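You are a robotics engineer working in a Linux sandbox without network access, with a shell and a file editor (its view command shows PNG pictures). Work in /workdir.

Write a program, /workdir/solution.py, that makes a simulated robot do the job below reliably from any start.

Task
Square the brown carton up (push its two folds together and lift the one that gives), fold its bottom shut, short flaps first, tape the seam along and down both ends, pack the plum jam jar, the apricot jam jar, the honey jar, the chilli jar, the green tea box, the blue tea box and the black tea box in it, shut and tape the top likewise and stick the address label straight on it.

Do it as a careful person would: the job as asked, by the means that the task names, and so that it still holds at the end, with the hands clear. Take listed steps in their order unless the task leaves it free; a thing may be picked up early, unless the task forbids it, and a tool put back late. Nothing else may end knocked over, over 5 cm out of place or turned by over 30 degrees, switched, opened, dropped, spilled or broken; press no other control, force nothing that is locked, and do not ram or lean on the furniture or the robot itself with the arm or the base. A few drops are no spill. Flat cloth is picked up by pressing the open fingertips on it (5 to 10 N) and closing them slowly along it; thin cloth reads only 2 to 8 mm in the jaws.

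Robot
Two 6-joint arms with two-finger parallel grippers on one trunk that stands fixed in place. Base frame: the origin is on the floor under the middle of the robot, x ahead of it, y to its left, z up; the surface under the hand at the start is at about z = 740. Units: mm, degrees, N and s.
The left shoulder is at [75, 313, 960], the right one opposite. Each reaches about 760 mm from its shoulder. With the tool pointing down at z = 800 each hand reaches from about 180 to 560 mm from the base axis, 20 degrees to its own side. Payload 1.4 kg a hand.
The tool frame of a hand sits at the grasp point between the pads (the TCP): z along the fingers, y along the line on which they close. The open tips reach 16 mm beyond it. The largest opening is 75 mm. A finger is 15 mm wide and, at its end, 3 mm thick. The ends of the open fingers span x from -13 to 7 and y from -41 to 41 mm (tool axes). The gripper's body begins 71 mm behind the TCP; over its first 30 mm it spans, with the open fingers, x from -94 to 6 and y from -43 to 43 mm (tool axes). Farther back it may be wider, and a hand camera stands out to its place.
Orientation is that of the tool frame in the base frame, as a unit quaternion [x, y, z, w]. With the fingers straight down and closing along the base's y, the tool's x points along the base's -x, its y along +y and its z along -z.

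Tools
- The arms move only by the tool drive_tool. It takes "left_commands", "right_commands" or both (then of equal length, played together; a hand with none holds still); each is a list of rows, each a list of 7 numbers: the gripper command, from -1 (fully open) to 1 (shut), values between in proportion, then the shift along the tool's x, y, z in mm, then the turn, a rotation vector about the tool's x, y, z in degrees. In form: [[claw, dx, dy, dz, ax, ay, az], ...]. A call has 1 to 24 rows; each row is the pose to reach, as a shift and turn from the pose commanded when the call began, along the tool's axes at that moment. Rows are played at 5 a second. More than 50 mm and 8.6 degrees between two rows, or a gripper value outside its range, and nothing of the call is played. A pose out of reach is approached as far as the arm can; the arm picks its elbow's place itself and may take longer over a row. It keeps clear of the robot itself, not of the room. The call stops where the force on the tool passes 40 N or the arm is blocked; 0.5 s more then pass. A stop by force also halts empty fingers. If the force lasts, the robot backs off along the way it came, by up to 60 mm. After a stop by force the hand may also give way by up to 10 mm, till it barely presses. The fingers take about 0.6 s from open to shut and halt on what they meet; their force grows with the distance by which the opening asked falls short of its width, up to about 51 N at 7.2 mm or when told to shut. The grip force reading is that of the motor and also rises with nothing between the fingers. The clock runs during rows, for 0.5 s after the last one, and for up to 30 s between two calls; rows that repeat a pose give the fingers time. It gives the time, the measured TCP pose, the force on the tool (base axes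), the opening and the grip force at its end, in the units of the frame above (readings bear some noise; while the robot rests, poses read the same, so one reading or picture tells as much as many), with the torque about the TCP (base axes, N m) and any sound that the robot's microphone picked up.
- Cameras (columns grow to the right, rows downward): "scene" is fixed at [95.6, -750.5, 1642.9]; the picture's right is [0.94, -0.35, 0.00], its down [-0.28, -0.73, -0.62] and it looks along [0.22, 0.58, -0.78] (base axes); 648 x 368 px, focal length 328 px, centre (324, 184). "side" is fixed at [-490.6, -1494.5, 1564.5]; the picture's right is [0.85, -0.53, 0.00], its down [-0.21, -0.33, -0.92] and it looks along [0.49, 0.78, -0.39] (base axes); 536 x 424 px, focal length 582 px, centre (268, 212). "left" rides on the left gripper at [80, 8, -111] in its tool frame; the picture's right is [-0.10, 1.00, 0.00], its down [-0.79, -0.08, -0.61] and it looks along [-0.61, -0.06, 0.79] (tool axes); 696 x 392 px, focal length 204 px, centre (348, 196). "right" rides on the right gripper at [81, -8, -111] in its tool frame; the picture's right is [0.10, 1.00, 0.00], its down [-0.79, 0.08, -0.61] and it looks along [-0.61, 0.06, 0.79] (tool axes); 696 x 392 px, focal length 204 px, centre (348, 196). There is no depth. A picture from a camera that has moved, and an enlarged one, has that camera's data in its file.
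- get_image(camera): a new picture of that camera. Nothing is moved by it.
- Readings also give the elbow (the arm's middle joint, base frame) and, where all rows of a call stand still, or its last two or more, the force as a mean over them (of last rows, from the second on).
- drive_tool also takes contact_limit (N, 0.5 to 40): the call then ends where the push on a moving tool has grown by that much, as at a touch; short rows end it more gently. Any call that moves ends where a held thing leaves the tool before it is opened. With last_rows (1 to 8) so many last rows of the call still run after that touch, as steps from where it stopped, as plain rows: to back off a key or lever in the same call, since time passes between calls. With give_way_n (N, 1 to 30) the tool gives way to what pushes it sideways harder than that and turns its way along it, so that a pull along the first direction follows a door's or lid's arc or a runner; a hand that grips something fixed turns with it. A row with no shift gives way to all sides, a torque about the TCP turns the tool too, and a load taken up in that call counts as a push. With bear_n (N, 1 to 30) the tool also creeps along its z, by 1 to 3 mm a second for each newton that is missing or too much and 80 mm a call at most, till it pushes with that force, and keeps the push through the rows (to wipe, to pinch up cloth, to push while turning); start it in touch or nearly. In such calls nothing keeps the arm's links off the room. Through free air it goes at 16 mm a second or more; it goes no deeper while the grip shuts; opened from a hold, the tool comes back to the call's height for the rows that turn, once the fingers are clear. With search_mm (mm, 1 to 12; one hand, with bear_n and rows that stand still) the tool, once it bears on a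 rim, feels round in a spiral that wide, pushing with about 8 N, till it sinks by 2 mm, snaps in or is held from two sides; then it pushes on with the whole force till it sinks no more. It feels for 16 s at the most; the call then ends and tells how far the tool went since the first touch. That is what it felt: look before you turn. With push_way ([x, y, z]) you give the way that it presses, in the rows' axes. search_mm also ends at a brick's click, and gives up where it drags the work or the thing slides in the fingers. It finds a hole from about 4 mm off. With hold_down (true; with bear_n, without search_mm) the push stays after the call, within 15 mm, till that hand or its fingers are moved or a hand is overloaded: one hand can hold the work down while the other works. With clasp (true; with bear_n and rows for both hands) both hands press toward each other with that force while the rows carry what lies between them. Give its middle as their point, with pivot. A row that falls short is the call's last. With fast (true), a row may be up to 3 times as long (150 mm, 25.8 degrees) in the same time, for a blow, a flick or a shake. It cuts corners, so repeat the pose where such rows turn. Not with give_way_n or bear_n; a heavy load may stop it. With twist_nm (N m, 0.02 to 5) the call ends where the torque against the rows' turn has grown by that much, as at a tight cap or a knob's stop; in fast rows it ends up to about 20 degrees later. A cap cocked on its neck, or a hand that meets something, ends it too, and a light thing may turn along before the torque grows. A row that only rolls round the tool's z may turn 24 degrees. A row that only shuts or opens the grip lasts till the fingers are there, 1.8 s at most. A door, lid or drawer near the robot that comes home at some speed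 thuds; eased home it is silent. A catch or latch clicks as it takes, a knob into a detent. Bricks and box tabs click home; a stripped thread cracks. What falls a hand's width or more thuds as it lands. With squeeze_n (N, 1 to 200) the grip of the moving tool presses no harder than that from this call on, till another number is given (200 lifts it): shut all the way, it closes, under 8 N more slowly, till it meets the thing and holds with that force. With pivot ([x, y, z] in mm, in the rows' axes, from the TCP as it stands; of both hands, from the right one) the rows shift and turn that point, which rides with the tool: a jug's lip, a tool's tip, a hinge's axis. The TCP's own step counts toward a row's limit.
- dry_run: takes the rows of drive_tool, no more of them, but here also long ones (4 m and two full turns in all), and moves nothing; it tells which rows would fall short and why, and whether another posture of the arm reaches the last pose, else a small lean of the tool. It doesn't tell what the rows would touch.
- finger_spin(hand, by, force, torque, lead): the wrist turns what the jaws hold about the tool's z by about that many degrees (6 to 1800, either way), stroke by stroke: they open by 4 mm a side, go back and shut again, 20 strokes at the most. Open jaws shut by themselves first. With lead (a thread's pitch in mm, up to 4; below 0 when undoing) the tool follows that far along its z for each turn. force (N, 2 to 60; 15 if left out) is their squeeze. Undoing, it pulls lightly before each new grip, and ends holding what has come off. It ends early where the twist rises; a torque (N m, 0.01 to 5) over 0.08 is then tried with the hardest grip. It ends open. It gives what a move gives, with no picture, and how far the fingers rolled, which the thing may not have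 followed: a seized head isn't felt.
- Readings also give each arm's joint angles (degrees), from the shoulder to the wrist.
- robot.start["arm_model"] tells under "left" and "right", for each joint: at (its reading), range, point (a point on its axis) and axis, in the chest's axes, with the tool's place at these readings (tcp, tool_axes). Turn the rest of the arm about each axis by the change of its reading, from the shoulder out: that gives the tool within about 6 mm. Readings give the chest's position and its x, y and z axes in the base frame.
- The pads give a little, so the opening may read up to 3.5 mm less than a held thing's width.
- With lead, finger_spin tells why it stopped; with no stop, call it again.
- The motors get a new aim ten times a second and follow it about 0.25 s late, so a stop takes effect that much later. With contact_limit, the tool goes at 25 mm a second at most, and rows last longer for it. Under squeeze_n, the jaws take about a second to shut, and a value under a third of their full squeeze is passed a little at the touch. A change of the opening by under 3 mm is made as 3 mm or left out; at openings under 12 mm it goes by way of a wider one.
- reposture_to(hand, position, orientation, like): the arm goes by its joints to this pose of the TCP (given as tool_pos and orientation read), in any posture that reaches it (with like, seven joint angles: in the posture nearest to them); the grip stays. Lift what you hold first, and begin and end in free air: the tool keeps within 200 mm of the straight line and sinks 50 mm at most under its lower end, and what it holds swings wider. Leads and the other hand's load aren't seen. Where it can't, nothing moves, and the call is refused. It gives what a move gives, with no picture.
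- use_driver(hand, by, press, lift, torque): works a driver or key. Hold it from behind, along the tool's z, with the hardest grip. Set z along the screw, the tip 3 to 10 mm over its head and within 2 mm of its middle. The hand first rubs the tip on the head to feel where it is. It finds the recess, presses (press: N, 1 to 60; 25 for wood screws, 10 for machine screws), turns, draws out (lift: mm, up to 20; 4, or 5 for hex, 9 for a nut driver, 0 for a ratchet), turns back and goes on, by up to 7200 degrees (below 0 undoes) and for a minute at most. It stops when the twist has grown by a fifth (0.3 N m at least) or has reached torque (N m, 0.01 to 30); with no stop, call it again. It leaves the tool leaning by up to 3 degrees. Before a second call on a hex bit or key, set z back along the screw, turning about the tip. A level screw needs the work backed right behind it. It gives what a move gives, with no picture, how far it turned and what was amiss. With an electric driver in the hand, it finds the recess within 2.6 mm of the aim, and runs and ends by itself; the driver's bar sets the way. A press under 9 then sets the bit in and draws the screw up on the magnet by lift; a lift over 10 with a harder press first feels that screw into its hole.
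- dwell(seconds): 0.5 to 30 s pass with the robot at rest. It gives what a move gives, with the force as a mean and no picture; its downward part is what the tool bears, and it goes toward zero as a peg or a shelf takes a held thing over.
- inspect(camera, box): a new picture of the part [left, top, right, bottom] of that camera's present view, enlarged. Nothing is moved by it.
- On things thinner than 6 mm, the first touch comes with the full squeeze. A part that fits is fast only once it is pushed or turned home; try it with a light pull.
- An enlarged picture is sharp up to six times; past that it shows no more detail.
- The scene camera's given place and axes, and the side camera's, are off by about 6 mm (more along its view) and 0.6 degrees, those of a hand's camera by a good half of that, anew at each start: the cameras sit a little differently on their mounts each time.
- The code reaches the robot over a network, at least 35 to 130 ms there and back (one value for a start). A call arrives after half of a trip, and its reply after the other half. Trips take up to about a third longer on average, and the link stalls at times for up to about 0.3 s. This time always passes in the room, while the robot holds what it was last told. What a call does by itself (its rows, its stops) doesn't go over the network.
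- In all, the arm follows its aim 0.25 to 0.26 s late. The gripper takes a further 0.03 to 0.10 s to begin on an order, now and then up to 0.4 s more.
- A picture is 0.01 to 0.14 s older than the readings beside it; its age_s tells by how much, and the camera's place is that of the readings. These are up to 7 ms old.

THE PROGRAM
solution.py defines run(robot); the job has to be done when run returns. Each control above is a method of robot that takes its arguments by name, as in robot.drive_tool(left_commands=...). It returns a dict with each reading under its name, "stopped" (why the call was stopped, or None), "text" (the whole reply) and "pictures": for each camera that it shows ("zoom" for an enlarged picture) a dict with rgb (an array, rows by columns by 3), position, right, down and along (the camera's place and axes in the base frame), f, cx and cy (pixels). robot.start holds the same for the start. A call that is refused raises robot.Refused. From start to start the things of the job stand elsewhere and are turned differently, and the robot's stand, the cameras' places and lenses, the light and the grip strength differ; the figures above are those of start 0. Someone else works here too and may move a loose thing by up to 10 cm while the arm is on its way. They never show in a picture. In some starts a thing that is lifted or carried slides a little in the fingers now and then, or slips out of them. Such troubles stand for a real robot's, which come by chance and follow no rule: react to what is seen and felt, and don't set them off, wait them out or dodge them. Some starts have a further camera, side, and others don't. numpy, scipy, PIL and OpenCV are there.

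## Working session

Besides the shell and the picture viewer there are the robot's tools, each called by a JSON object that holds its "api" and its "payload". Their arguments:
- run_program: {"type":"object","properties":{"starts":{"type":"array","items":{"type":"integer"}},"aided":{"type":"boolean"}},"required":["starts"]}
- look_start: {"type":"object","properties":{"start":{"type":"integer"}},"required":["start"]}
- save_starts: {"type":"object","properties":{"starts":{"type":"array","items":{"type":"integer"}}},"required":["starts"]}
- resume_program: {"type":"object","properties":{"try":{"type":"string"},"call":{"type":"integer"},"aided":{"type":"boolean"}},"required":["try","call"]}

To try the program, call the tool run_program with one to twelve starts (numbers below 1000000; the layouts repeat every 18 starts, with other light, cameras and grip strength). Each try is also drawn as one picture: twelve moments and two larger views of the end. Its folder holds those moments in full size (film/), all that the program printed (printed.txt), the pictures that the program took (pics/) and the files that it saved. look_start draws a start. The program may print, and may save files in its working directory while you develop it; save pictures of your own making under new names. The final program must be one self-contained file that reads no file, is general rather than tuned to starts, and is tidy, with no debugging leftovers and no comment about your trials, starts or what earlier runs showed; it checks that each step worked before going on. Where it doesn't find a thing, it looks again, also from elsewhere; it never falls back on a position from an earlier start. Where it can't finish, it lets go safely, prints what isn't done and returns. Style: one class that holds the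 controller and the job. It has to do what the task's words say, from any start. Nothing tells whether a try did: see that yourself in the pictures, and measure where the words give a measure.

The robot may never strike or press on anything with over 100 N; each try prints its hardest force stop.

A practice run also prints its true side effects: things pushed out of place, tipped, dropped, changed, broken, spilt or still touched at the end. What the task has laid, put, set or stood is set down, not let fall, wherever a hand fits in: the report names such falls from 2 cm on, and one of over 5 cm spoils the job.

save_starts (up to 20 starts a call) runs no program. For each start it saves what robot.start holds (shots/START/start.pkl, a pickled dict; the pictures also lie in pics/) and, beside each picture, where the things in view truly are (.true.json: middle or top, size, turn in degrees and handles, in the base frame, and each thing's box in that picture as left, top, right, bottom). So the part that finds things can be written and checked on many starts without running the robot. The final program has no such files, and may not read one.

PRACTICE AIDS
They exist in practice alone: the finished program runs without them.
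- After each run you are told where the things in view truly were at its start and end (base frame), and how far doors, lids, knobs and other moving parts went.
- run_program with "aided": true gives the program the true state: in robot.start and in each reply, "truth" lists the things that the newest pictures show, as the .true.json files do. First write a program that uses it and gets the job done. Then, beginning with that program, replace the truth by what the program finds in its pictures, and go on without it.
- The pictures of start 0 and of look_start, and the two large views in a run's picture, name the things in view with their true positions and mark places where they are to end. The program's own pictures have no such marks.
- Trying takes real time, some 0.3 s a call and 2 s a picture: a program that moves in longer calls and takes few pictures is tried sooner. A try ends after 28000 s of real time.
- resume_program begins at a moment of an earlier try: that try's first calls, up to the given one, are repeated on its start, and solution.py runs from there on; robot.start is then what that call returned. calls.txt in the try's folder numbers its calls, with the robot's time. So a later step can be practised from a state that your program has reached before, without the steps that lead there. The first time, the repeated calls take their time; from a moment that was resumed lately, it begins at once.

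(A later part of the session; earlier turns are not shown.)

```bash
cd /workdir; cat src/c_motion.py src/d_views.py
```

```text
class Packer:
    """The controller of both arms, their cameras, and the job."""

    def __init__(self, robot):
        self.robot = robot
        self.reply = robot.start
        self.random = np.random.default_rng(0)
        self.left, self.right = self.new_arm("left", -1), self.new_arm("right", 1)
        self.arms = (self.left, self.right)
        self.surveyed = False
        self.table = None
        self.carton = None
        self.gun = None
        self.label = None
        self.goods = []
        self.site = None        # the place and height that work() counts poses from

    # ------------------------------------------------------------ arm control

    def new_arm(self, name, side):
        """errors: offsets of the joints (6), of the base (3) and of the camera's mount (3 + 3)."""
        arm = SimpleNamespace(name=name, side=side, errors=np.zeros(15), way=np.zeros(6), trim=np.zeros(6),
                              casts=[], held=None)
        self.carry(arm)
        (p, R), picture = self.reading(arm)[:2], self.robot.start["pictures"][name]
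        arm.camera = Pose(R.T @ (picture["position"] - p), R.T @ camera_axes(picture))
        arm.command = self.reading(arm)._replace(grip=min(self.width(arm), OPEN))
        arm.aim = self.pose(arm)._replace(grip=arm.command.grip)
        return arm

    @staticmethod
    def carry(arm, balls=np.zeros((0, 4)), weight=0.0, centre=np.zeros(3), point=vec(0, 0, 16)):
        """Tell an arm what it holds: its outline, its weight and where that acts, and its working point."""
        arm.cargo, arm.weight, arm.centre, arm.point = balls, weight, centre, point

    def other(self, arm):
        return self.right if arm is self.left else self.left

    def width(self, arm):
        return self.reply[arm.name + "_gripper_width"]

    def reading(self, arm):
        return Pose(vec(*self.reply[arm.name + "_tool_pos"]),
                    Rotation.from_quat(self.reply[arm.name + "_orientation"]).as_matrix())

    def joints(self, arm):
        return inverse(arm.side, *self.reading(arm)[:2])

    @staticmethod
    def true_pose(arm, q):
        p, R, _ = forward(arm.side, q + arm.errors[:6] + SAG * gravity(q))
        return Pose(p + arm.errors[6:9], R)

    def pose(self, arm):
        return self.true_pose(arm, self.joints(arm) + PLAY * arm.way)

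    @staticmethod
    def exact(arm, p, R):
        """The joint readings for true poses, whether within the limits or not."""
        q = inverse(arm.side, p - arm.errors[6:9], R) - arm.errors[:6]
        return q - SAG * gravity(q)

    def solve(self, arm, pose):
        """The joint readings that come nearest to a true pose."""
        q = self.exact(arm, pose.p, pose.R)
        if slack(q) > 2:
            return q

        def miss(x):
            got = self.true_pose(arm, x)
            return np.r_[got.p - pose.p, 1.5 * rotvec(got.R @ pose.R.T)]

        return least_squares(miss, np.clip(q, LOW + 2.1, HIGH - 2.1), bounds=(LOW + 2, HIGH - 2), xtol=1e-4).x

    def reachable(self, arm, pose, spare=6):
        """The pose, its wrist leant toward the shoulder as far as reach demands."""
        across = np.cross((pose.p - shoulder(arm.side)) * (1, 1, 0), Z)
        axes = rot(across, np.arange(0., 62, 2)) @ pose.R
        room = np.minimum(slack(self.exact(arm, pose.p, axes)), spare)
        return pose._replace(R=axes[room.argmax()])

    @staticmethod
    def order(arm, q, force):
        """The pose to command so that the soft joints come to q and the tool exerts a force."""
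        q = (q + arm.way * (FRICTION - PLAY) + DROOP * gravity(q) + arm.trim
             + yielding(arm.side, q, force, arm.point) + yielding(arm.side, q, Z * arm.weight, arm.centre))
        return Pose(*forward(arm.side, np.clip(q, LOW + (.5, .5, -4, .5, .5, .5), HIGH - (.5, .5, -4, .5, .5, .5)))[:2])

    def call(self, control, **arguments):
        try:
            reply = getattr(self.robot, control)(**arguments)
        except self.robot.Refused as refusal:
            raise RuntimeError(f"{control} was refused: {refusal}")
        if "left_tool_pos" in reply:
            self.reply = reply
        return reply

    def send(self, orders, **options):
        """Play (arm, commanded poses) pairs together. Raises if a call ends before its last row."""
        rows = [[] for _ in orders]
        for k in range(len(orders[0][1])):
            spans = [(poses[k - 1] if k else arm.command, poses[k]) for arm, poses in orders]
            parts = int(max(max(length(b.p - a.p) / 49, length(rotvec(a.R.T @ b.R)) / 8.4) for a, b in spans)) + 1
            for row, (a, b) in zip(rows, spans):
                row += [between(a, b, (i + 1) / parts) for i in range(parts)]
        for first in range(0, len(rows[0]), 24):
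            for (arm, _), row in zip(orders, rows):
                p, R = arm.command[:2]
                options[arm.name + "_commands"] = [
                    np.r_[1 - 2 * to.grip / OPEN, R.T @ (to.p - p), rotvec(R.T @ to.R)].tolist()
                    for to in row[first:first + 24]]
                arm.command = row[first:first + 24][-1]
            reply = self.call("drive_tool", **options)
            short = [line for line in reply["text"].splitlines() if "out of reach" in line or "would meet" in line]
            if reply["stopped"] or short:
                for arm, _ in orders:
                    arm.command = self.reading(arm)._replace(grip=arm.command.grip)
                    arm.aim = self.pose(arm)._replace(grip=arm.command.grip)
                raise RuntimeError(reply["stopped"] or short[0])

    def resume(self, arm):
        """In free air after a stop: make the commanded pose known again."""
        arm.command = self.reading(arm)._replace(grip=arm.command.grip)
        self.call("reposture_to", hand=arm.name, position=list(self.reply[arm.name + "_tool_pos"]),
                  orientation=list(self.reply[arm.name + "_orientation"]), like=list(self.reply[arm.name + "_joint angles"]))

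    def go(self, left=None, right=None, step=30, turn=6, hold=0, settle=0):
        """Move either hand or both along straight lines through true poses."""
        paths = [(arm, [arm.aim] + ([way] if isinstance(way, Pose) else list(way)))
                 for arm, way in zip(self.arms, (left, right)) if way is not None]
        stations = [[] for _ in paths]
        for k in range(1, len(paths[0][1])):
            for _, way in paths:
                if way[k].grip is None:
                    way[k] = way[k]._replace(grip=way[k - 1].grip)
            spans = [way[k - 1:k + 1] for _, way in paths]
            parts = int(max(max(length(b.p - a.p) / step, length(rotvec(a.R.T @ b.R)) / turn,
                                length(b.force - a.force) / 2) for a, b in spans) - 1e-6) + 1
            for row, (a, b) in zip(stations, spans):
                row += [between(a, b, (i + 1) / parts) for i in range(parts)]
        orders = []
        for (arm, way), row in zip(paths, stations):
            arm.trim, last, poses = np.zeros(6), self.solve(arm, arm.aim), []
            for pose in row:
                q = self.solve(arm, pose)
                moves = abs(q - last) > .08
                arm.way, last = np.where(moves, np.sign(q - last), arm.way), np.where(moves, q, last)
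                poses.append(self.order(arm, q, pose.force)._replace(grip=pose.grip))
            arm.aim = way[-1]
            orders.append((arm, poses + poses[-1:] * hold))
        self.send(orders)
        for _ in range(settle):
            self.settle(*[arm for arm, _ in paths])

    def work(self, left=None, right=None, **options):
        """As go, with poses in the frame of the present site."""
        self.go(*[way and [placed(pose, *self.site) for pose in ([way] if isinstance(way, Pose) else way)]
                  for way in (left, right)], **options)

    def drive(self, arm, way, **options):
        self.go(**{arm.name: way}, **options)

    def settle(self, *arms):
        """Take out what the joints' friction has left of the way to the aim."""
        orders = []
        for arm in arms:
            q = self.solve(arm, arm.aim)
            now, goal = self.pose(arm), self.true_pose(arm, q)
            if length(now.p - goal.p) > 2.5 or length(rotvec(now.R.T @ goal.R)) > 1:
                error = q - self.joints(arm) - PLAY * arm.way
                moves = abs(error) > (.15, .25, .25, .3, .3, .5)
                arm.way, arm.trim = np.where(moves, np.sign(error), arm.way), arm.trim + .8 * error * moves
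                orders.append((arm, [self.order(arm, q, arm.aim.force)._replace(grip=arm.aim.grip)] * 2))
        if orders:
            self.send(orders)

    def jaws(self, arm, width, squeeze=200):
        """Work the fingers alone and give their opening once they are at rest."""
        arm.aim = arm.aim._replace(grip=width)
        for _ in range(4):
            before = self.width(arm)
            self.send([(arm, [arm.command._replace(grip=width)])], squeeze_n=squeeze)
            if abs(self.width(arm) - before) < 1 or abs(self.width(arm) - width) < 1:
                break
        return self.width(arm)

    def wait(self, seconds):
        self.call("dwell", seconds=seconds)

    # ------------------------------------------------------------ keeping clear

    def outline(self, arm, q, width):
        """The arm at N sets of joint readings, as convex groups of balls, each (N, count, 4)."""
        p, R, chain = forward(arm.side, q + arm.errors[:6])
        p = p + arm.errors[6:9]
        top, elbow, bend, wrist, centre = (point + arm.errors[6:9] for point in chain)
        hand = hand_balls(arm.side, width) + ([arm.cargo] if len(arm.cargo) else [])
        groups = [(p[:, None] + balls[:, :3] @ R.transpose(0, 2, 1), balls[:, 3]) for balls in hand]
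        out = np.cross(unit(centre - wrist), level(arm.side * q[:, 0] + 90))
        for a, b, radius, count in ((centre + 50 * out, centre + 70 * out, 38, 2), (wrist, centre, 30, 3),
                                    (bend, wrist, 36, 5), (elbow, bend, 42, 2), (top, elbow, 35, 5)):
            groups.append((a[:, None] + (b - a)[:, None] * np.linspace(0, 1, count)[:, None], radius))
        return [np.dstack([points, np.broadcast_to(radius, points.shape[:2])]) for points, radius in groups]

    def clearance(self, arm, q, width, blocks, partner=True):
        """The least room at N sets of joint readings: to the table, the blocks and the robot itself."""
        groups = self.outline(arm, q, width)
        balls, front = np.hstack(groups), np.hstack(groups[:-3])
        room = [balls[..., 2] - balls[..., 3] - TABLE, gap(front, MAST) - 40]
        room += [gap(front, block) - 20 for block in (PLATFORM, *COLUMNS)]
        room += [gap(balls, block) for block in blocks]
        room.append(self.apart(front, groups[-1]) - 5)
        if partner:
            other = self.other(arm)
            theirs = np.hstack(self.outline(other, self.joints(other)[None], other.aim.grip))
            room.append(self.apart(balls[:, ::2], theirs[:, ::2]) - 55)
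        return np.hstack(room).min(1)

    @staticmethod
    def apart(a, b):
        distance = length(a[:, :, None, :3] - b[:, None, :, :3]) - a[:, :, None, 3] - b[:, None, :, 3]
        return distance.min(2)

    def route(self, arm, goal, width, margin=25):
        """Joint readings that lead from the arm's aim to a goal and keep clear of everything."""
        start, blocks = self.solve(arm, arm.aim), self.obstacles()
        ends = self.clearance(arm, np.array([start, goal]), width, blocks)

        def densely(stops):
            return np.vstack([np.linspace(a, b, int(abs((b - a) * (1.6, 1.6, 1.3, 1, 1, .7)).max() / 6) + 2)[1:]
                              for a, b in zip(stops, stops[1:])])

        def excess(path):
            from_ends = abs(path[:, None] - (start, goal)).max(2)
            need = np.minimum((ends - 2 + .7 * np.maximum(from_ends - 3, 0)).min(1), margin)
            return np.maximum(need - self.clearance(arm, path, width, blocks), 0).sum()

        def raised(q, height):
            p, R = self.true_pose(arm, q)[:2]
            return self.solve(arm, self.reachable(arm, Pose(p + Z * max(height - p[2], 10), R)))

        options = [[]]
        for height in (900, 970, 1030, 1090):
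            a, b = raised(start, height), raised(goal, height)
            options += [[a], [b], [a, b]]
        tried = []
        for attempt in range(300):
            if attempt < len(options):
                stops = options[attempt]
            else:
                stops = min(tried, key=lambda entry: entry[0])[1] or [(start + goal) / 2]
                stops = stops if len(stops) > 2 or attempt % 3 else [stops[0], (stops[0] + stops[-1]) / 2, stops[-1]]
                stops = [np.clip(q + self.random.normal(0, 9, 6), LOW + 5, HIGH - 5) for q in stops]
            path = densely([start, *stops, goal])
            tried.append((excess(path), stops, path))
            if tried[-1][0] == 0:
                return path
        worst, _, path = min(tried, key=lambda entry: entry[0])
        if worst > 30:
            raise RuntimeError(f"the {arm.name} hand finds no free way")
        return path

    def move(self, arm, pose, step=45, hold=0, settle=0):
        """Take a hand to a pose by a way that keeps clear of everything. It opens halfway, or shuts at the end."""
        wide = max(arm.aim.grip, pose.grip or SHUT)
        path = self.route(arm, self.solve(arm, pose), max(wide, self.width(arm)))
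        way = [self.true_pose(arm, q)._replace(grip=wide if 2 * k > len(path) else None) for k, q in enumerate(path[:-1])]
        self.drive(arm, way + [pose], step=step, turn=8, hold=hold, settle=settle)

    def approach(self, left=None, right=None, **options):
        """As move, with poses in the frame of the present site."""
        for arm, pose in ((self.right, right), (self.left, left)):
            if pose:
                self.move(arm, placed(pose, *self.site), **options)

    def room(self, arm, poses, blocks, width=SHUT):
        """For each true pose, the least of the room round the arm and twice the slack of its joints."""
        q = self.exact(arm, vec(*[pose.p for pose in poses]), vec(*[pose.R for pose in poses]))
        room = 2 * slack(q)
        near = room > 0
        if near.any():
            room[near] = np.minimum(room[near], self.clearance(arm, q[near], width, blocks, partner=False))
        return room

    def rest_pose(self, arm):
        p = shoulder(arm.side) + (235, -20 * arm.side, 60)
        return self.reachable(arm, Pose(p, leaning(-X, 10), None if len(arm.cargo) else SHUT))

    def stay(self, arm, pose):
        """Take a hand to a pose unless it is there."""
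        if length(arm.aim.p - pose.p) > 30:
            self.move(arm, pose, hold=2)

    def rest(self, *arms):
        for arm in arms:
            self.stay(arm, self.rest_pose(arm))
    # ------------------------------------------------------------ taking pictures

    def viewpoints(self, arm, target, distance, count=1, rises=(50, 90), turns=(0, 360), squint=0, spread=False):
        """Poses from which the hand camera shows a target clear of the fingers, up to the squint aside.

        A single one lies near the arm's present posture; several lie far from each other, in
        the eye's place or, with spread, in the joints.
        """
        n = 1500
        rise = self.random.uniform(*rises, n)
        gaze = -level(self.random.uniform(*turns, n)) * cos(rise)[:, None] - Z * sin(rise)[:, None]
        eye = target - gaze * distance * self.random.uniform(.9, 1.1, (n, 1))
        aside = self.random.uniform(-squint, squint, (n, 1))
        sight = frame(vec(-sin(17), 0, cos(17)) * cos(aside) + Y * sin(aside), X)
        R = frame(gaze, level(self.random.uniform(0, 360, n))) @ sight.transpose(0, 2, 1)
        p = eye - R @ arm.camera.p
        q = self.exact(arm, p, R)
        keep = np.flatnonzero(slack(q) > 8)
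        keep = keep[self.clearance(arm, q[keep], SHUT, self.obstacles()) > 35] if len(keep) else keep
        if not len(keep):
            raise RuntimeError(f"the {arm.name} hand finds no place to look from")
        here = self.solve(arm, arm.aim)
        chosen = [keep[length(q[keep] - here).argmin()]]
        place = q * (1, 1, 1, 1.5, 1.5, .8) if spread else eye
        while len(chosen) < count:
            chosen.append(keep[length(place[keep, None] - place[chosen]).min(1).argmax()])
        tour = chosen[:1]
        for _ in chosen[1:]:
            tour.append(min(set(chosen) - set(tour), key=lambda k: abs(q[k] - q[tour[-1]]).max(), default=tour[0]))
        return [Pose(p[k], R[k]) for k in tour]

    def aim_camera(self, view):
        """Set a view's place and axes from its joint readings and the arm's calibration."""
        arm = view.arm
        p, R = self.true_pose(arm, view.q)[:2]
        view.p = p + R @ (arm.camera.p + arm.errors[9:12])
        view.R = R @ Rotation.from_rotvec(arm.errors[12:], degrees=True).as_matrix() @ arm.camera.R
        return view

    def photo(self, arm):
        """A picture of a hand camera, with its place, its colours and what the robot hides in it."""
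        picture = self.call("get_image", camera=arm.name)["pictures"][arm.name]
        R = camera_axes(picture) @ arm.camera.R.T
        q = inverse(arm.side, picture["position"] - R @ arm.camera.p, R) + PLAY * arm.way
        view = SimpleNamespace(arm=arm, q=q, rgb=picture["rgb"], f=picture["f"],
                               middle=vec(picture["cx"], picture["cy"]))
        view.robot = [(each, self.joints(each), self.width(each)) for each in self.arms]
        return self.develop(self.aim_camera(view))

    def develop(self, view):
        parts = []
        for arm, q, width in view.robot:
            own = arm is view.arm
            groups = self.outline(arm, (view.q if own else q + SAG * gravity(q))[None], width)
            for balls in groups[:4 if own else 5] + groups[-5:]:
                reach = balls[0, :, None, 3:] * .9 + (0 if own else 10)
                parts.append((balls[0, :, None, :3] + reach * CUBE @ view.R.T).reshape(-1, 3))
        view.hidden = cover(view, parts, 6)
        rgb = cv2.GaussianBlur(view.rgb.astype(np.float32), (0, 0), .7)
        table = project(view, vec(*product(range(330, 600, 10), range(-580, 480, 10), (TABLE,))))
        colours = sample(rgb, table[sample(view.hidden, table, 1.0) == 0])
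        colours = colours[colours.max(1) < 250]
        if len(colours) > 300:
            colours = colours[colours[:, 2] >= np.percentile(colours[:, 2], 70)]
            view.arm.casts.append(np.median(colours / (colours[:, 2:] + 1), axis=0))
        colour = rgb / np.median(view.arm.casts or [np.ones(3)], axis=0)
        view.colour = (colour / (np.percentile(colour[..., 2], 92) + 1)).astype(np.float32)
        return view

    def photos(self, arm, target, distance, count=1, **options):
        views = []
        for pose in self.viewpoints(arm, target, distance, count, **options):
            self.move(arm, pose._replace(grip=SHUT), hold=2)
            views.append(self.photo(arm))
        return views
```

```bash
cd /workdir; cat src/e_sight.py src/f_goods.py
```

```text
    # ------------------------------------------------------------ what stands where

    def surroundings(self):
        """The leaflet, the wall and what stands on the neighbouring tables."""
        near, middle, half = (self.table.near, self.table.middle, 240) if self.table else (160, 0, 450)
        aside = 845 if self.table else 700
        return [Block(vec(near + 515, middle - 15, 873), rot(Y, 33), vec(5, half, 162)),
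                Block(vec(near + 720, 0, 1000), np.eye(3), vec(100, 1000, 600)),
                Block(vec(500, middle + aside, TABLE), np.eye(3), vec(400, 220, 110)),
                Block(vec(500, middle - aside - 150, TABLE), np.eye(3), vec(400, 220, 100))]

    def things(self, but=None):
        """The things of the job that no hand has, as blocks."""
        away = [id(thing) for thing in (but, self.left.held, self.right.held)]
        blocks = [good_block(good) for good in self.goods if id(good) not in away]
        if self.carton and self.carton is not but:
            blocks += [block for way in self.carton_ways() for block in carton_blocks(*way)]
        if self.gun and id(self.gun) not in away:
            blocks += gun_blocks(self.gun.x)
        if self.label and self.label is not but:
            blocks.append(block_at(self.label.x, (12, 0, 38), (75, 60, 38)))
        return blocks

    def carton_ways(self):
        """How the carton is thought to stand, and how else it may, each as (x, stance)."""
        return [(self.carton.x, self.carton.stance)] + self.carton.maybe

    def obstacles(self):
        unseen = [] if self.surveyed else [Block(vec(500, 0, TABLE), np.eye(3), vec(350, 750, 75))]
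        return self.surroundings() + self.things() + unseen

    def on_table(self, p, margin):
        x, y = p[..., 0] - self.table.near, p[..., 1] - self.table.middle
        return (x > margin) & (abs(y) < 615 - margin) & (x < np.where(abs(y + 15) < 210 + margin, 430, 615) - margin)

    # ------------------------------------------------------------ finding things

    def survey(self):
        """Calibrate both arms on the flat carton, then find the table and all that is on it."""
        self.rest(self.right, self.left)
        views, guess, yaws = [self.photo(arm) for arm in self.arms], vec(430, -20, 0), np.arange(-60., 61, 5)
        spread = (.5, .7, .7, 3, 1.5, 3, 10, 10, 10, 3, 3, 6, .4, .4, .4)

        def calibrated(x):
            self.left.errors, self.right.errors = x[3:18], x[18:]
            for view in views:
                self.aim_camera(view)
            return flat_carton(x)

        for _ in range(3):
            guess = scan(views, "board", flat_carton, guess, (200, 220), yaws, step=20)[0][0]
            views = []
            for arm in (self.right, self.left):
                views += self.photos(arm, vec(*guess[:2], TABLE), 310, 12, rises=(48, 90), spread=True)
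                self.rest(arm)
            starts = scan(views, "board", flat_carton, guess, (140, 140), yaws, step=20, count=2)
            best = max((fit(views, "board", calibrated, np.r_[x, np.zeros(30)], (30, 30, 10, *spread, *spread),
                            reaches=(30, 25, 18, 12, 8, 5, 3, 3)) for x, _ in starts), key=lambda one: one.support)
            sound = best.support > .75 and (best.matched < .4 * best.seen).sum() < 3
            calibrated(best.x * sound)
            for arm in self.arms:
                arm.aim = self.pose(arm)._replace(grip=SHUT)
            if sound:
                break
        else:
            raise RuntimeError("the flat carton is not to be seen")
        self.carton = SimpleNamespace(name="the carton", x=best.x[:3], stance=None, maybe=[])
        views += self.photos(self.right, vec(430, -430, TABLE), 380, 3)
        self.rest(self.right)
        views += self.photos(self.left, vec(470, 330, TABLE), 400, 4)
        chart = carve(views, "white", 0)
        ahead, across = np.median(chart[:, 60:-60], 1), np.median(chart[50:90, 200:], 0)
        self.table = SimpleNamespace(near=GRID[2 + (ahead[4:] - ahead[:-4])[:60].argmax(), 0, 0],
                                     middle=GRID[0, 202 + (across[4:] - across[:-4]).argmin(), 1] - 615)
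        self.rest(self.left)
        side = vec(self.table.near + 180, self.table.middle - 400, 0)
        self.gun = SimpleNamespace(name="the tape gun", x=side)
        self.find_gun(views[24:27], 250)
        self.gun.home = self.gun.x
        self.label = SimpleNamespace(name="the label", x=side, stuck=False)
        self.find_label(views[24:27], 250)
        self.find_goods(views)
        self.surveyed = True

    def locate(self, thing, name, guesses, views, extent, arms, tries=3):
        """Fit a thing to pictures, else to new ones from elsewhere. Gives the number of the best guess.

        A guess is (shape, x, spread), the first the likeliest; extent is the span, turn and step of the search.
        """
        others = [corners(block) for block in self.things(thing)]
        for attempt in range(tries):
            if attempt or not views:
                views = self.views_of(np.vstack(guesses[0][0](thing.x)).mean(0), arms, 3 - len(arms) + attempt)
            fits = [search(views, name, *guess, others, *extent) for guess in guesses]
            k = np.argmax([one.support - .001 * length(one.x[:2] - guess[1][:2]) + .04 * (guess is guesses[0])
                           for one, guess in zip(fits, guesses)])
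            if fits[k].support > .6 - .07 * attempt and fits[k].errors[:2].max() < 3:
                thing.x, thing.support = fits[k].x, fits[k].support
                return k
        raise RuntimeError(f"{thing.name} is not to be seen")

    def views_of(self, target, arms, count=1, distance=360, rises=(38, 75)):
        views = []
        for arm in arms:
            views += self.photos(arm, target, distance, count, rises=rises)
            if len(arms) > 1:
                self.rest(arm)
        return views

    def find_gun(self, views=None, span=110):
        extent = span, 176 if span > 150 else 32, 10
        self.locate(self.gun, "red", [(gun_shape, self.gun.x, (15, 15, 10))], views, extent, [self.right])

    def find_label(self, views, span=110):
        extent = span, 64 if span > 150 else 32, 8
        self.locate(self.label, "white", [(label_shape, self.label.x, (15, 15, 10))], views, extent, [self.right])

    def find_carton(self, *arms, views=None, turn=32):
        """Measure the carton's stance, place, shear and upper flaps, by the cameras of the given hands."""
        def spread(stance):
            return (20, 20, 8, .3 if stance.lower else 8, *[3 if stance is LYING else 6] * 4) if stance else (20, 20, 8)

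        ways = self.carton_ways()
        guesses = [(carton_shape(stance), x, spread(stance)) for x, stance in ways]
        best = self.locate(self.carton, "board", guesses, views, (120, turn, 12), arms)
        self.carton.stance, self.carton.maybe = ways[best][1], []

    def expect(self, *ways):
        """Note the ways (x, stance) in which the carton may come to stand, the likeliest first."""
        (self.carton.x, self.carton.stance), *self.carton.maybe = ways

    def find_goods(self, views):
        """Find the goods that are not on the list, looking over the table part by part if need be."""
        spots = ((200, 350), (380, 400), (250, 50), (250, -250), (150, 450), (400, 200))
        for ahead, aside in (*spots, (None, None)):
            for name, count in GOODS.items():
                missing = count - sum(good.look == name for good in self.goods)
                for merit, good in self.candidates(views, name, missing) if missing else ():
                    free = all(length(good.x[:2] - other.x[:2]) > 38 for other in self.goods)
                    if missing and free and merit > .3:
                        self.goods.append(good)
                        missing -= 1
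            if len(self.goods) == sum(GOODS.values()):
                return
            if ahead:
                arm, target = self.left if aside > 0 else self.right, vec(self.table.near + ahead, aside, TABLE)
                self.rest(self.other(arm))
                views = views[-8:] + self.photos(arm, target, 360, 3)
        raise RuntimeError("not all the goods are to be seen")

    def candidates(self, views, name, count):
        """Goods of one look that the pictures may show, standing or lying, the likeliest first."""
        others, found = [corners(block) for block in self.things()], []
        for size in JAR if name == "gold" else TEA:
            height = 60 if size is JAR[0] else 23
            yaws = np.arange(0, 1 if size is JAR[0] else 360 if name == "gold" else 180, 15.)
            for p in peaks(carve(views, name, height, others) * self.on_table(GRID, 10), count + 2):
                good = SimpleNamespace(name="a good", look=name, size=size, floor=0.0, packed=False)
                near = [view for view in views if not sample(view.hidden, project(view, p + Z * height), 1.0)]
                near = sorted(near, key=lambda view: length((view.p - p) * (1, 1, .3)))[:5]
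                if len(near) > 1:
                    x, score = scan(near, name, good_shape(good), p * (1, 1, 0), (30, 30), yaws, others, 5)[0]
                    result = fit(near, name, good_shape(good), x, (10, 10, 20), others, (6, 4, 3))
                    good.x = result.x
                    found.append(((score + result.support) / 2 - (.1 if standing(good) else .2), good))
        return sorted(found, key=lambda entry: -entry[0])

    # ------------------------------------------------------------ where the work is done

    def spot(self, name):
        """Where the carton stands for each part of the job, within both hands' reach and on the table."""
        near = self.table.near
        if name == "packing":
            ahead = max(390, near + 115) - 60
            aside = np.sqrt(430 ** 2 - ahead ** 2)
            return vec(60 + ahead, 300 - aside, heading(vec(aside, ahead)))
        return {"folding": vec(max(415, near + 120), -55, 10), "taping": vec(max(425, near + 120), -65, 54),
                "turning": vec(max(435, near + 130), -50, 0), "closing": vec(max(428, near + 115), -60, 54)}[name]

    def reserved(self):
        """The room that the carton still needs on the table."""
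        blocks = [block_at(self.spot("packing"), (0, 0, 50), (105, 140, 50))]
        if self.carton.stance is not UPRIGHT:
            blocks.append(block_at(self.spot("turning"), (10, -15, 50), (195, 165, 50)))
        if self.carton.stance is None:
            blocks.append(block_at(self.carton.x, (10, -37, 50), (175, 135, 50)))
        return blocks

    def low_passes(self, arm):
        """Poses close over the table that an arm still has to go through with the carton."""
        flat, poses = self.carton.x, []
        if self.carton.stance is None:
            if arm is self.left:
                poses += [brace(214, 0), brace(145, 12, 0, 35), brace(80, 8, 0, 60, -15)]
            else:
                poses += [lifter(-215, 3), lifting(30, 0), lifting(60, 0), lifter(-155, 160), lifter(-245, 190)]
            poses = [placed(pose, fold_site(flat)) for pose in poses]
            start = shifted(flat, -30, -37) if flat[0] > 410 else self.spot("folding") + (10, 0, -10)
            poses += [placed(clasping(arm.side, half, 32), start, 90) for half in (122, 150)]
        if self.carton.stance is not UPRIGHT:
            poses += [placed(clasping(arm.side, half, 45), self.spot("turning") - (20, 0, 0), 100) for half in (87, 115)]
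        return poses

    def swept(self, arm):
        """The balls of an arm in all its low passes."""
        q = [self.solve(arm, pose) for pose in self.low_passes(arm)]
        return np.hstack(self.outline(arm, vec(*q), SHUT)).reshape(-1, 4) if q else vec((0, 0, 0, 0))

    def leeway(self, blocks, arm):
        """How far each block is from the carton's reserved room and an arm's low passes."""
        zones, balls = self.reserved(), self.swept(arm)
        return vec(*[min(gap(balls, block).min() - 4,
                         *[gap(np.c_[corners(block), np.zeros(8)], zone).min() for zone in zones]) for block in blocks])

    # ------------------------------------------------------------ taking and putting

    def take(self, arm, thing, pose, width, squeeze, note_load):
        """Shut the fingers on a thing at a pose and lift it off the table."""
        self.drive(arm, pose, step=15, settle=1)
        if abs(self.jaws(arm, SHUT, squeeze) + 1.5 - width) > 5:
            raise RuntimeError(f"the {arm.name} hand has missed {thing.name}")
        arm.held, arm.source, arm.girth = thing, pose, self.width(arm)
        note_load()
        self.drive(arm, self.reachable(arm, moved(pose, 40 * Z, grip=SHUT)), step=15)
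        self.check_hold(arm)

    def check_hold(self, arm):
        if self.width(arm) < arm.girth - 6:
            raise RuntimeError(f"{arm.held.name} has left the {arm.name} hand")

    def put(self, arm, pose, opening):
        """Set down what a hand holds close above a pose, let go and draw back."""
        pose = pose._replace(grip=SHUT)
        self.drive(arm, self.reachable(arm, moved(pose, 20 * Z)), step=20, settle=1)
        self.check_hold(arm)
        self.drive(arm, moved(pose, -3 * Z), step=7, hold=1)
        if self.pose(arm).p[2] > pose.p[2] + 22:
            raise RuntimeError(f"{arm.held.name} doesn't go down into its place")
        self.carry(arm)
        self.drive(arm, pose, hold=1)
        arm.held = None
        self.jaws(arm, min(arm.girth + opening, OPEN))
        self.drive(arm, self.reachable(arm, moved(pose, 45 * Z, grip=None)), step=15, hold=1)

    def grips(self, good, tilts, depth, packing=False):
        """The ways to take a good, the roomiest first: room, its axes as it would stand, the hand in them."""
        if not standing(good):
            yaws, tilts, axes = (0,) if good.look == "gold" else (0, 180), (50, 58), frame(X, Z)
        else:
            yaws, axes = range(0, 360, 10 if good.look == "gold" else 180 if packing else 90), np.eye(3)
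        ways = [(rot(Z, yaw) @ axes, on_good(good.size.max() / 2, tilt, depth)) for yaw, tilt in product(yaws, tilts)]
        poses = [self.hand_on(good, *way) for way in ways]
        blocks = self.surroundings() + self.things(good)
        room = np.minimum(self.room(self.left, poses, blocks, 70), self.room(self.left, [
            self.reachable(self.left, moved(pose, 45 * Z)) for pose in poses], blocks, 70))
        return sorted(((each, *way) for each, way in zip(room, ways)), key=lambda way: -way[0])

    @staticmethod
    def hand_on(good, axes, hand):
        return placed(Pose(axes @ hand.p, axes @ hand.R), good.x, good.floor + good.size[2] / 2)

    def take_good(self, good, axes, hand):
        arm, was = self.left, good.x
        hover = self.reachable(arm, moved(self.hand_on(good, axes, hand), 50 * Z, grip=70))
        self.move(arm, hover, hold=2)
        self.check_good(good, [self.photo(arm)])
        if length(good.x[:2] - was[:2]) > 22:
            raise RuntimeError("a good is not where it was")
        self.stay(arm, hover)
        pose, block = self.hand_on(good, axes, hand), good_block(good)
        self.drive(arm, self.reachable(arm, moved(pose, 30 * Z)), step=20, settle=1)
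        width = 46 if good.look == "gold" else abs(axes[:, 1]) @ good.size
        balls = np.c_[(corners(block, -14) - pose.p) @ pose.R, np.full(8, 16)]
        self.take(arm, good, pose, width, 20, lambda: self.carry(arm, balls))

    def check_good(self, good, views):
        """Measure a good anew; if it isn't there, strike it off the list."""
        turn = .01 if good.size is JAR[0] else 10
        try:
            self.locate(good, good.look, [(good_shape(good), good.x, (8, 8, turn))], views, (20, 0, 5), [self.left], 2)
        except RuntimeError:
            self.forget(good)
            raise

    def forget(self, good):
        self.goods = [other for other in self.goods if other is not good]

    def set_aside(self, good):
        """Stand a good on a free spot, within easy reach if there is one."""
        spots = GRID[::4, ::4].reshape(-1, 3)
        reach = length((spots - shoulder(-1))[:, :2])
        keep = self.on_table(spots, 42) & (reach > 230) & (reach < 600) & (spots[:, 1] > 100)
        spots, reach = spots[keep], reach[keep]
        blocks, balls = self.things(good), np.c_[spots + 35 * Z, np.full(len(spots), 32)]
        free = np.min([gap(balls, block) for block in blocks], 0)
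        clear = self.leeway([Block(spot + 35 * Z, np.eye(3), vec(30, 30, 35)) for spot in spots], self.left)
        merit = np.minimum(free, 42) - .15 * np.maximum(reach - 480, 0) - 99 * ((clear < 14) | (free < 15))
        merit -= .01 * length(spots[:, :2] - good.x[:2])
        order = [k for k in np.argsort(-merit)[:40] if merit[k] > -50]
        options, tilts, final = [], set(), on_good(good.size.max() / 2, -8, 14)
        for room, axes, hand in self.grips(good, range(0, 70, 10), 25):
            if room > 3 and order and round(hand.R[2, 2], 2) not in tilts:
                tilts.add(round(hand.R[2, 2], 2))
                places = [(k, vec(*spots[k, :2], yaw)) for k in order for yaw in range(0, 360, 20)]
                crosswise = 90 * (good.look != "gold" and abs(axes[:, 1]) @ good.size > 46)
                putting, *packing = (
                    self.room(self.left, [placed(pose, x + (0, 0, turn), good.size.max() / 2) for _, x in places],
                              self.surroundings() + blocks, 68)
                    for pose, turn in ((hand, 0), (final, crosswise), (final, crosswise + 180)))
                options += [(2 * min(room, there, 18) + np.clip(later, -30, 20) + merit[k], axes, hand, x, crosswise)
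                            for there, later, (k, x) in zip(putting, np.maximum(*packing), places) if there > 3]
        if not options:
            raise RuntimeError("there is no way to move a good")
        _, axes, hand, x, crosswise = max(options, key=lambda option: option[0])
        self.take_good(good, axes, hand)
        pose = placed(hand, x, good.size.max() / 2)
        self.move(self.left, self.reachable(self.left, moved(pose, 45 * Z)), step=30)
        self.put(self.left, pose, 22)
        good.x, good.size = x + (0, 0, crosswise), (JAR if good.look == "gold" else TEA)[0]
        self.check_good(good, [self.photo(self.left)])

    def all_goods(self):
        if len(self.goods) < sum(GOODS.values()):
            self.find_goods([])
        return [good for good in self.goods if not good.packed]

    def make_room(self):
        """Move the goods that are in the way of the work on the carton."""
        for _ in range(10):
            goods = self.all_goods()
            leeway = self.leeway([good_block(good) for good in goods], self.left)
            if leeway.min(initial=99) > 6:
                return self.rest(self.left)
            self.set_aside(max((good for good, each in zip(goods, leeway) if each <= 6),
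                               key=lambda good: self.grips(good, range(0, 70, 20), 25)[0][0]))
        raise RuntimeError("there is no room for the carton")

    def pack_next(self, post):
        """Pack one good, jars first, or bring one within reach that can't be packed from where it is."""
        arm, goods = self.left, self.all_goods()
        ready = [(*self.grips(good, (-8,), 14, True)[0], good) for good in goods if standing(good)]
        jars = [good for good in goods if good.look == "gold"]
        ready = [way for way in ready if way[0] > 8 and (way[-1].look == "gold" or not jars)]
        if not ready:
            return self.set_aside(max(jars or goods, key=lambda good: self.grips(good, range(0, 70, 20), 25)[0][0]))
        _, axes, hand, good = max(ready, key=lambda way: way[0])
        done = sum(other.packed and (other.look == "gold") == bool(jars) for other in self.goods)
        x, y, yaw = SLOTS["jar" if jars else "tea"][done]
        floor = 7 if abs(y) > 20 else 3.5
        self.take_good(good, axes, hand)
        self.stay(self.right, post)
        self.find_carton(self.right, views=[self.photo(self.right)])
        self.stay(self.right, post)
        slot = shifted(self.carton.x, x, y, yaw)
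        pose = placed(hand, slot, floor + good.size[2] / 2)
        over = shifted(self.carton.x, .85 * x, np.clip(y, 0, 75))
        shaft = [self.reachable(arm, Pose(vec(*where[:2], TABLE + z), pose.R))
                 for where, z in ((over, 285), (over, 210), (slot, 150))]
        self.move(arm, shaft[0], step=35)
        self.drive(arm, shaft[1:], step=20)
        self.put(arm, pose, 12)
        good.x, good.floor, good.packed = slot, floor, True
        self.drive(arm, shaft[:0:-1])

    def pack(self):
        self.rest(self.left)
        post = self.viewpoints(self.right, vec(*self.carton.x[:2], TABLE + 90), 420, rises=(30, 50), turns=(-130, -70))[0]
        self.stay(self.right, post)
        for _ in range(20):
            if sum(good.packed for good in self.goods) == sum(GOODS.values()):
                return self.rest(self.left, self.right)
            self.attempt(self.pack_next, [self.left], post)
        raise RuntimeError("the goods don't come within reach")
```

```bash
cd /workdir; cat src/g_carton.py
```

```text
    # ------------------------------------------------------------ opening and turning the carton

    def flat_site(self):
        """Where the carton would lie if it fell flat, and the angle by which it stands open."""
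        angle = 90 + self.carton.x[3] if self.carton.stance else 0
        return shifted(self.carton.x, 0, 85 * cos(angle) - 85), angle

    def prise_open(self, left_lean, right_lean):
        """Push the flat carton's folds together, the right one lifted a little, till the layers part."""
        def push(*stages, step=10):
            self.work([brace(207, -6, min(force, 25), left_lean) for _, force in stages],
                      [lifting(*stage, right_lean) for stage in stages], step=step)

        self.work(brace(214, 15, 0, left_lean), lifter(-217, 20), settle=1)
        self.work(brace(214, -6, 0, left_lean), lifter(-217, 4), step=5)
        push((1, 5), step=6)
        push((8, 8), (8, 11))
        push((8, 25), (8, 25), (8, 25), (12, 22), (18, 16), (30, 10))
        push((45, 7))
        left, right = (self.pose(arm) for arm in self.arms)
        if length(left.p + 16 * left.R[:, 2] - right.p - 16 * right.R[:, 2]) > 404:
            push((25, 5), (2, 3))
            raise RuntimeError("the carton doesn't open")

    def square_up(self, leans):
        """Open the carton and bend the tube past square, so that it stays."""
        was, hovers = self.flat_site()[0], (brace(220, 150), lifter(-215, 150))
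        self.site = (fold_site(was), 0)
        self.approach(*hovers, hold=2)
        self.find_carton(*self.arms, views=[self.photo(arm) for arm in self.arms])
        site, angle = self.flat_site()
        if length(site[:2] - was[:2]) > 20:
            raise RuntimeError("the carton is not where it was")
        start, slide = fold_site(site), np.clip(site[1] + 141, 0, 121) if angle else 121
        self.site, goal = (start, 0), shifted(fold_site(site, .4), 0, -slide)
        for arm, hover in zip(self.arms, hovers):
            self.stay(arm, placed(hover, start))
        self.carton.maybe = [(carton_at(shifted(site, 0, 85 - 85 * cos(each)), each - 90), LYING) for each in (25, 55)]
        if angle:
            self.work(brace(214, 15), lifting(angle - 6, 0, off=25), settle=1)
            self.work(brace(214, -6), lifting(angle - 6, 0, off=10), step=5)
        else:
            self.prise_open(*next(leans))
        stages = np.linspace(angle or 45, 90, 4)[1:]
        self.work([brace(207, -6, 4)] * 3, [lifting(each, 4) for each in stages], step=14)
        self.work(brace(207, 24, x=-15), step=8)
        self.expect((carton_at(shifted(site, 0, 84 - slide)), LYING), (carton_at(shifted(site, 0, 35 - slide), -35), LYING))
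        self.go([placed(brace(207, 24, 0, 35, -15), (start + goal) / 2), placed(brace(207, 18, 0, 60, -15), goal)],
                [placed(overbending(90, 5), x) for x in ((start + goal) / 2, goal)], step=10)
        self.site = (goal, 0)
        self.work(right=[overbending(each) for each in range(90, 146, 5)], step=12)
        self.wait(30)
        self.work(right=[overbending(each) for each in range(140, 69, -10)], step=20)
        self.work([brace(246, 30, 0, 60, -15), brace(266, 230)], [lifter(-124, 200, lean=20, x=-20)] * 2)
        self.find_carton(*self.arms)
        if abs(self.carton.x[3]) > 15:
            raise RuntimeError("the carton doesn't stay square")

    def clasped(self, x, height, half, pitch, lean, push=0):
        """Both hands' poses on two walls, at a place whose y runs from the right hand to the left."""
        return [placed(clasping(arm.side, half, each, push, lean), x, height)
                for arm, each in zip(self.arms, np.broadcast_to(pitch, 2))]

    def clasp(self, x, height, half, pitch, lean, push):
        """Take the carton between both hands' shut fingers."""
        left, right = self.clasped(x, height + 110, half + 45, np.maximum(pitch, 55), lean)
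        self.move(self.right, self.reachable(self.right, right))
        self.move(self.left, self.reachable(self.left, left))
        self.go(*zip(*[self.clasped(x, height + lift, half + off, pitch, lean) for lift, off in ((20, 25), (0, 20))]),
                hold=2, settle=1)
        self.go(*zip(*[self.clasped(x, height, half, pitch, lean, force) for force in (0, push)]), step=8, hold=2)

    def bring(self, stages, half, lean, push):
        """Lead the clasped carton through (place, height, pitch) stages, then let go of it."""
        self.go(*zip(*[self.clasped(x, height, half, pitch, lean, push) for x, height, pitch in stages]),
                step=12, turn=3.5, hold=1)
        x, height, pitch = stages[-1]
        self.go(*zip(*[self.clasped(x, height, half + off, pitch, lean) for off in (0, 25)]), step=10)
        self.go(*self.clasped(x, height + 60, half + 70, np.minimum(pitch, 72), lean))

    def tumble(self, start, low, goal, high, half, pitches, lift, *ways):
        """Lift the carton off-centre between two fingertips, so that it swings down by a quarter turn."""
        self.clasp(start, low, half, pitches[0], 42, 6)
        self.expect(*ways)
        stages = [(start + (goal - start) * t, high * sin(90 * t) + low * cos(90 * t) + lift,
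                   pitches[0] + (pitches[1] - pitches[0]) * t) for t in np.linspace(0, 1, 9)]
        self.bring(stages + [(goal, high + 4, pitches[1]), (goal, high - 3, pitches[1])], half, 42, 6)
        self.find_carton(*self.arms)

    def slide(self, goal, height, half, lean, push, lift):
        """Clasp the carton in the middle of its end walls and shift it, each hand at its roomiest pitch."""
        start = self.carton.x[:3]

        def room(arm, pitch):
            poses = [placed(clasping(arm.side, half + off, pitch, 0, lean), x, height)
                     for x in (start, goal) for off in (0, 25)]
            return self.room(arm, poses, self.things(self.carton)).min()

        pitch = [max(range(45, 86, 5), key=lambda each: room(arm, each)) for arm in self.arms]
        self.clasp(start, height, half, pitch, lean, push)
        self.bring([(start + (goal - start) * t, height + lift * (t < 1), pitch) for t in np.linspace(0, 1, 7)],
                   half, lean, push)
        self.shift_carton(goal)
        self.find_carton(*self.arms)

    def stand_bottom_up(self):
        carton, goal = self.carton, self.spot("folding")
        if carton.stance is LYING:
            if carton.x[0] < 425:
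                self.slide(goal + (40, 0, -10), 90, 122, 42, 6, 8)
            self.tumble(shifted(carton.x, -30), 90, goal, 166.5, 122, (32, 95), 14,
                        (carton_at(goal), BOTTOM_UP), (carton_at(shifted(goal, 30)), LYING))
        if carton.stance is not BOTTOM_UP:
            raise RuntimeError("the carton doesn't stand up")

    def straighten(self):
        """Take the standing tube by both short flaps and bend it a little past square."""
        start, goal = self.carton.x[:4], np.r_[self.spot("folding"), 0]
        goal[3] = 11 if start[3] < 0 else -3
        self.site = (start, 187)
        self.approach(*[astride(arm.side, start[3], 49, 60) for arm in self.arms])
        self.work(*[astride(arm.side, start[3], 49, 35) for arm in self.arms], settle=1)
        self.work(*[astride(arm.side, start[3], 49) for arm in self.arms], step=15)
        if not all([1 < self.jaws(arm, SHUT) < 8 for arm in self.arms]):
            raise RuntimeError("a hand has missed its short flap")
        self.go(*[[placed(astride(arm.side, x[3], SHUT), x, 187) for x in np.linspace(start, goal, 6)[1:]]
                  for arm in self.arms], step=15, turn=4, hold=2, settle=1)
        self.site = (goal, 187)
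        self.work(*[astride(arm.side, 3, SHUT) for arm in self.arms])
        self.work(*[astride(arm.side, 3, 30) for arm in self.arms], hold=3)
        self.work(*[astride(arm.side, 3, 30, 60) for arm in self.arms])
        self.carton.x[:4] = *goal[:3], 0
        self.find_carton(*self.arms)

    def turn_upright(self):
        """Two quarter turns, each lifting the side that is to be on top."""
        carton, spot = self.carton, self.spot("turning")

        def grip(ahead):
            return shifted(vec(*carton.x[:2], wrap(carton.x[2] - 90, 180)), ahead)

        def at(ahead, yaw=90, flaps=0):
            return carton_at(spot + (ahead, 0, yaw), 0, [flaps] * 4)

        if carton.stance is BOTTOM_UP:
            self.tumble(grip(-50), 134, spot, 170, 87, (60, 95), 20,
                        (at(2), ON_END), (at(-50), UPRIGHT), (at(50, 90, 90), BOTTOM_UP))
        if carton.stance is ON_END:
            way = int(np.sign(sin(carton.x[2])))
            self.tumble(grip(-33 * way), 100, spot - (16 + 24 * way, 0, 0), 84, 87, (45, 90)[::way], 20, (at(-16), UPRIGHT),
                        (at(9 * way - 16, 90 * way), ON_END), (at(-57 * way - 16, -90 * way), ON_END))
        if carton.stance is not UPRIGHT:
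            raise RuntimeError("the carton doesn't turn upright")

    def drag_to(self, name):
        """Slide the open, upright carton to a spot by its far flap."""
        carton, goal = self.carton, self.spot(name)
        for _ in range(3):
            start = carton.x[:3]
            if length(start[:2] - goal[:2]) < 18 and abs(start[2] - goal[2]) < 6:
                return
            self.site = (start, 102.5)
            self.approach(dragging(49, 70))
            self.work(dragging(49, 40), settle=1)
            self.work(dragging(49), step=15)
            self.jaws(self.left, SHUT)
            self.go([placed(dragging(SHUT), start + (goal - start) * t, 102.5) for t in np.linspace(.2, 1, 5)],
                    step=15, turn=4, settle=1)
            self.site = (goal, 102.5)
            self.jaws(self.left, 26)
            self.work(dragging(26, 70))
            self.shift_carton(goal)
            self.find_carton(*self.arms)
        raise RuntimeError("the carton doesn't slide into place")

    def shift_carton(self, x):
        """Note the carton's new place; what is packed goes along."""
        self.goods = [good for good in self.goods if not good.packed]
        self.carton.x = np.r_[x, self.carton.x[3:]]

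    # ------------------------------------------------------------ folding

    def crease_short_flaps(self, height, right, most):
        """Bend both short flaps past shut and hold them there, so that they spring back only a little."""
        def both(angles, push=0, off=0):
            return [[flap(angle, min(max(angle, 0) / 10, push), off) for angle in angles] for flap in (left_flap, right)]

        self.site = (self.carton.x, height)
        self.approach(moved(left_flap(-15, 0, 25), 70 * Z), moved(right(-15, 0, 15), 70 * Z))
        self.work(left_flap(-15, 0, 15), right(-15, 0, 10), hold=1, settle=1)
        self.work(*both(np.linspace(0, 48, 5), 4.5), step=15, hold=1)
        self.work(*both(np.linspace(60, most, 5), 4.5), step=15, hold=1)
        self.wait(20)
        self.work(*both((100, 85, 70, 52), off=6))
        self.work(moved(left_flap(52, 0, 6), vec(0, 35, 70)), moved(right(52, 0, 6), 40 * Z))

    def hold_short_flaps(self, rest, push):
        """The left hand pushes its flap down until the right hand has both."""
        self.work(keeping(rest, 0, 15), wedge(rest, 0, 25))
        self.work([keeping(rest + 5), keeping(80, 4), keeping(100, 4.5)], step=10, hold=1)
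        self.settle(self.right)
        self.work(right=[wedge(rest), wedge(75, 3), wedge(85, 3.5), wedge(93, 3.5)], step=8, hold=1)
        pressing = [wedge(100 if push > 6 else 91)._replace(force=vec(0, 1.2, -force)) for force in np.linspace(5.5, push, 3)]
        self.work([keeping(92, 1)] + [moved(keeping(85, 0, 8), vec(0, y, z)) for y, z in ((12, 0), (65, 55))], pressing, step=15)

    def free_short_flaps(self):
        self.work(right=[wedge(93), wedge(93, grip=26), wedge(93, grip=SHUT), wedge(93, 0, 75, SHUT), HOVERING])

    def pinch_flap(self, flap, angle):
        """Take a long flap by its left end and turn it at least far enough to keep the short flaps down."""
        opening = 34 if angle else 60
        self.work(pinching(flap, angle, opening, back=60), settle=1)
        self.work(pinching(flap, angle, opening), step=15)
        if not 1 < self.jaws(self.left, SHUT) < 8:
            raise RuntimeError("the left hand has missed a long flap")
        self.work([pinching(flap, each, push=4) for each in np.linspace(angle, 42, 4)], step=10, turn=4, hold=1)

    def long_flaps(self):
        """The angles of the near and the far long flap; those not yet folded count as upright."""
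        return [min(angle, 84) if angle > 20 else 0 for angle in self.carton.x[6:]]

    def shut_far_flap(self, first):
        stages = [stage for stage in ((8, 6), (20, 7), (33, 7), (45, 7), (60, 7), (75, 8), (86, 9), (90, 18)) if stage[0] > first]
        self.work([sweeping(FAR, *stage) for stage in [(first, 0)] + stages], step=8, hold=1)
        self.work(right=[holding(90), holding(90, 0, 30), moved(holding(90, 0, 70), vec(-50, -90, 0))])
        self.carton.x[4:] = 90
        self.find_carton(self.right)
        if self.carton.x[6:].min() < 72:
            raise RuntimeError("the long flaps are not shut")

    def fold_near_bottom_flap(self):
        """Fold the short flaps, then the near long one. By that the left hand also swings the carton round."""
        carton, goal, angle = self.carton, self.spot("taping"), self.long_flaps()[0]
        if angle:
            self.site = (carton.x, 187)
            self.approach(pinching(NEAR, angle, 34, back=60), HOVERING)
            self.pinch_flap(NEAR, angle)
        else:
            for _ in range(3):
                if carton.x[4:6].max() < 25 and (
                        abs(carton.x[3]) > 4 or abs(carton.x[:3] - self.spot("folding")) @ (1, 1, 4) > 45):
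                    self.straighten()
            self.crease_short_flaps(187, right_flap, 112)
            carton.x[4:6] = 70
            self.find_carton(*self.arms)
            self.site = (carton.x, 187)
            self.approach(keeping(65, 0, 60), wedge(65, 0, 70))
            self.hold_short_flaps(65, 5.5)
            self.pinch_flap(NEAR, 0)
            self.free_short_flaps()
        self.go(*[[placed(pose, x, 187) for x in np.linspace(carton.x[:3], goal, 7)[1:]]
                  for pose in (pinching(NEAR, 42, push=2), HOVERING)], step=12, turn=3, hold=2)
        self.shift_carton(goal)
        self.site = (goal, 187)
        self.work([pinching(NEAR, each, push=4) for each in (55, 65, 72)], step=10, turn=4, hold=1)
        self.work(right=holding(72, 0, 30), settle=1)
        self.work(right=[holding(72), holding(72, 6)], step=10, hold=1)
        self.work(pinching(NEAR, 70, 15), hold=2)
        self.work([pinching(NEAR, 66, 15, back=25), pinching(NEAR, 60, 15, back=60)])

    def fold_bottom(self):
        """Fold the flaps that aren't folded yet. The left hand is left holding the long ones shut."""
        near, far = self.long_flaps()
        if near < 72:
            self.fold_near_bottom_flap()
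        else:
            self.site = (self.carton.x, 187)
            self.approach(pinching(FAR, 0, 60, back=90), holding(near, 0, 30))
        self.work(right=[holding(80, 7), holding(90, 11)], step=8, hold=1)
        if far < 42:
            self.pinch_flap(FAR, far)
            self.work([pinching(FAR, angle, push=4) for angle in (55, 65, 72)], step=10, turn=4, hold=1)
            self.wait(10)
            self.work([pinching(FAR, angle, push=2) for angle in (60, 45)], step=10, turn=5)
            self.work(pinching(FAR, 42, 26), hold=2)
            self.work(pinching(FAR, 42, 26, back=60))
        first = max(far - 5, 38)
        self.work([moved(sweeping(FAR, first, 0, 35), vec(6, y, 0)) for y in (70, 0)], settle=1)
        self.shut_far_flap(first)

    def fold_top(self):
        """Likewise on the packed carton, which is heavy enough for the long flaps to be pushed over."""
        near, far = (max(angle - 5, 0) for angle in self.long_flaps())
        outside = sweeping(NEAR, near, 0, near / 3, 12)
        if near:
            self.site = (self.carton.x, 102.5)
            self.approach(moved(outside, vec(0, 50, 30)), HOVERING)
            self.work([outside, sweeping(NEAR, near)], step=15)
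        else:
            self.crease_short_flaps(102.5, right_top_flap, 106)
            self.hold_short_flaps(60, 11)
            self.work([moved(outside, vec(0, 50, 15)), outside], settle=1)
            self.work([sweeping(NEAR, *stage) for stage in ((0, 0), (8, 6), (20, 8), (33, 8), (45, 8), (54, 8))],
                      step=8, hold=2)
            self.free_short_flaps()
        self.work([sweeping(NEAR, *stage) for stage in ((62, 9), (75, 10), (88, 11)) if stage[0] > near], step=8, hold=1)
        self.work(right=holding(88, 0, 30), settle=1)
        self.work(right=[holding(88), holding(90, 14)], step=10, hold=1)
        self.work([sweeping(NEAR, 88), sweeping(NEAR, 88, 0, 100), sweeping(FAR, far, 0, 50 + far / 2, 12),
                   sweeping(FAR, far, 0, far / 3, 12)], settle=1)
        self.shut_far_flap(far)
```

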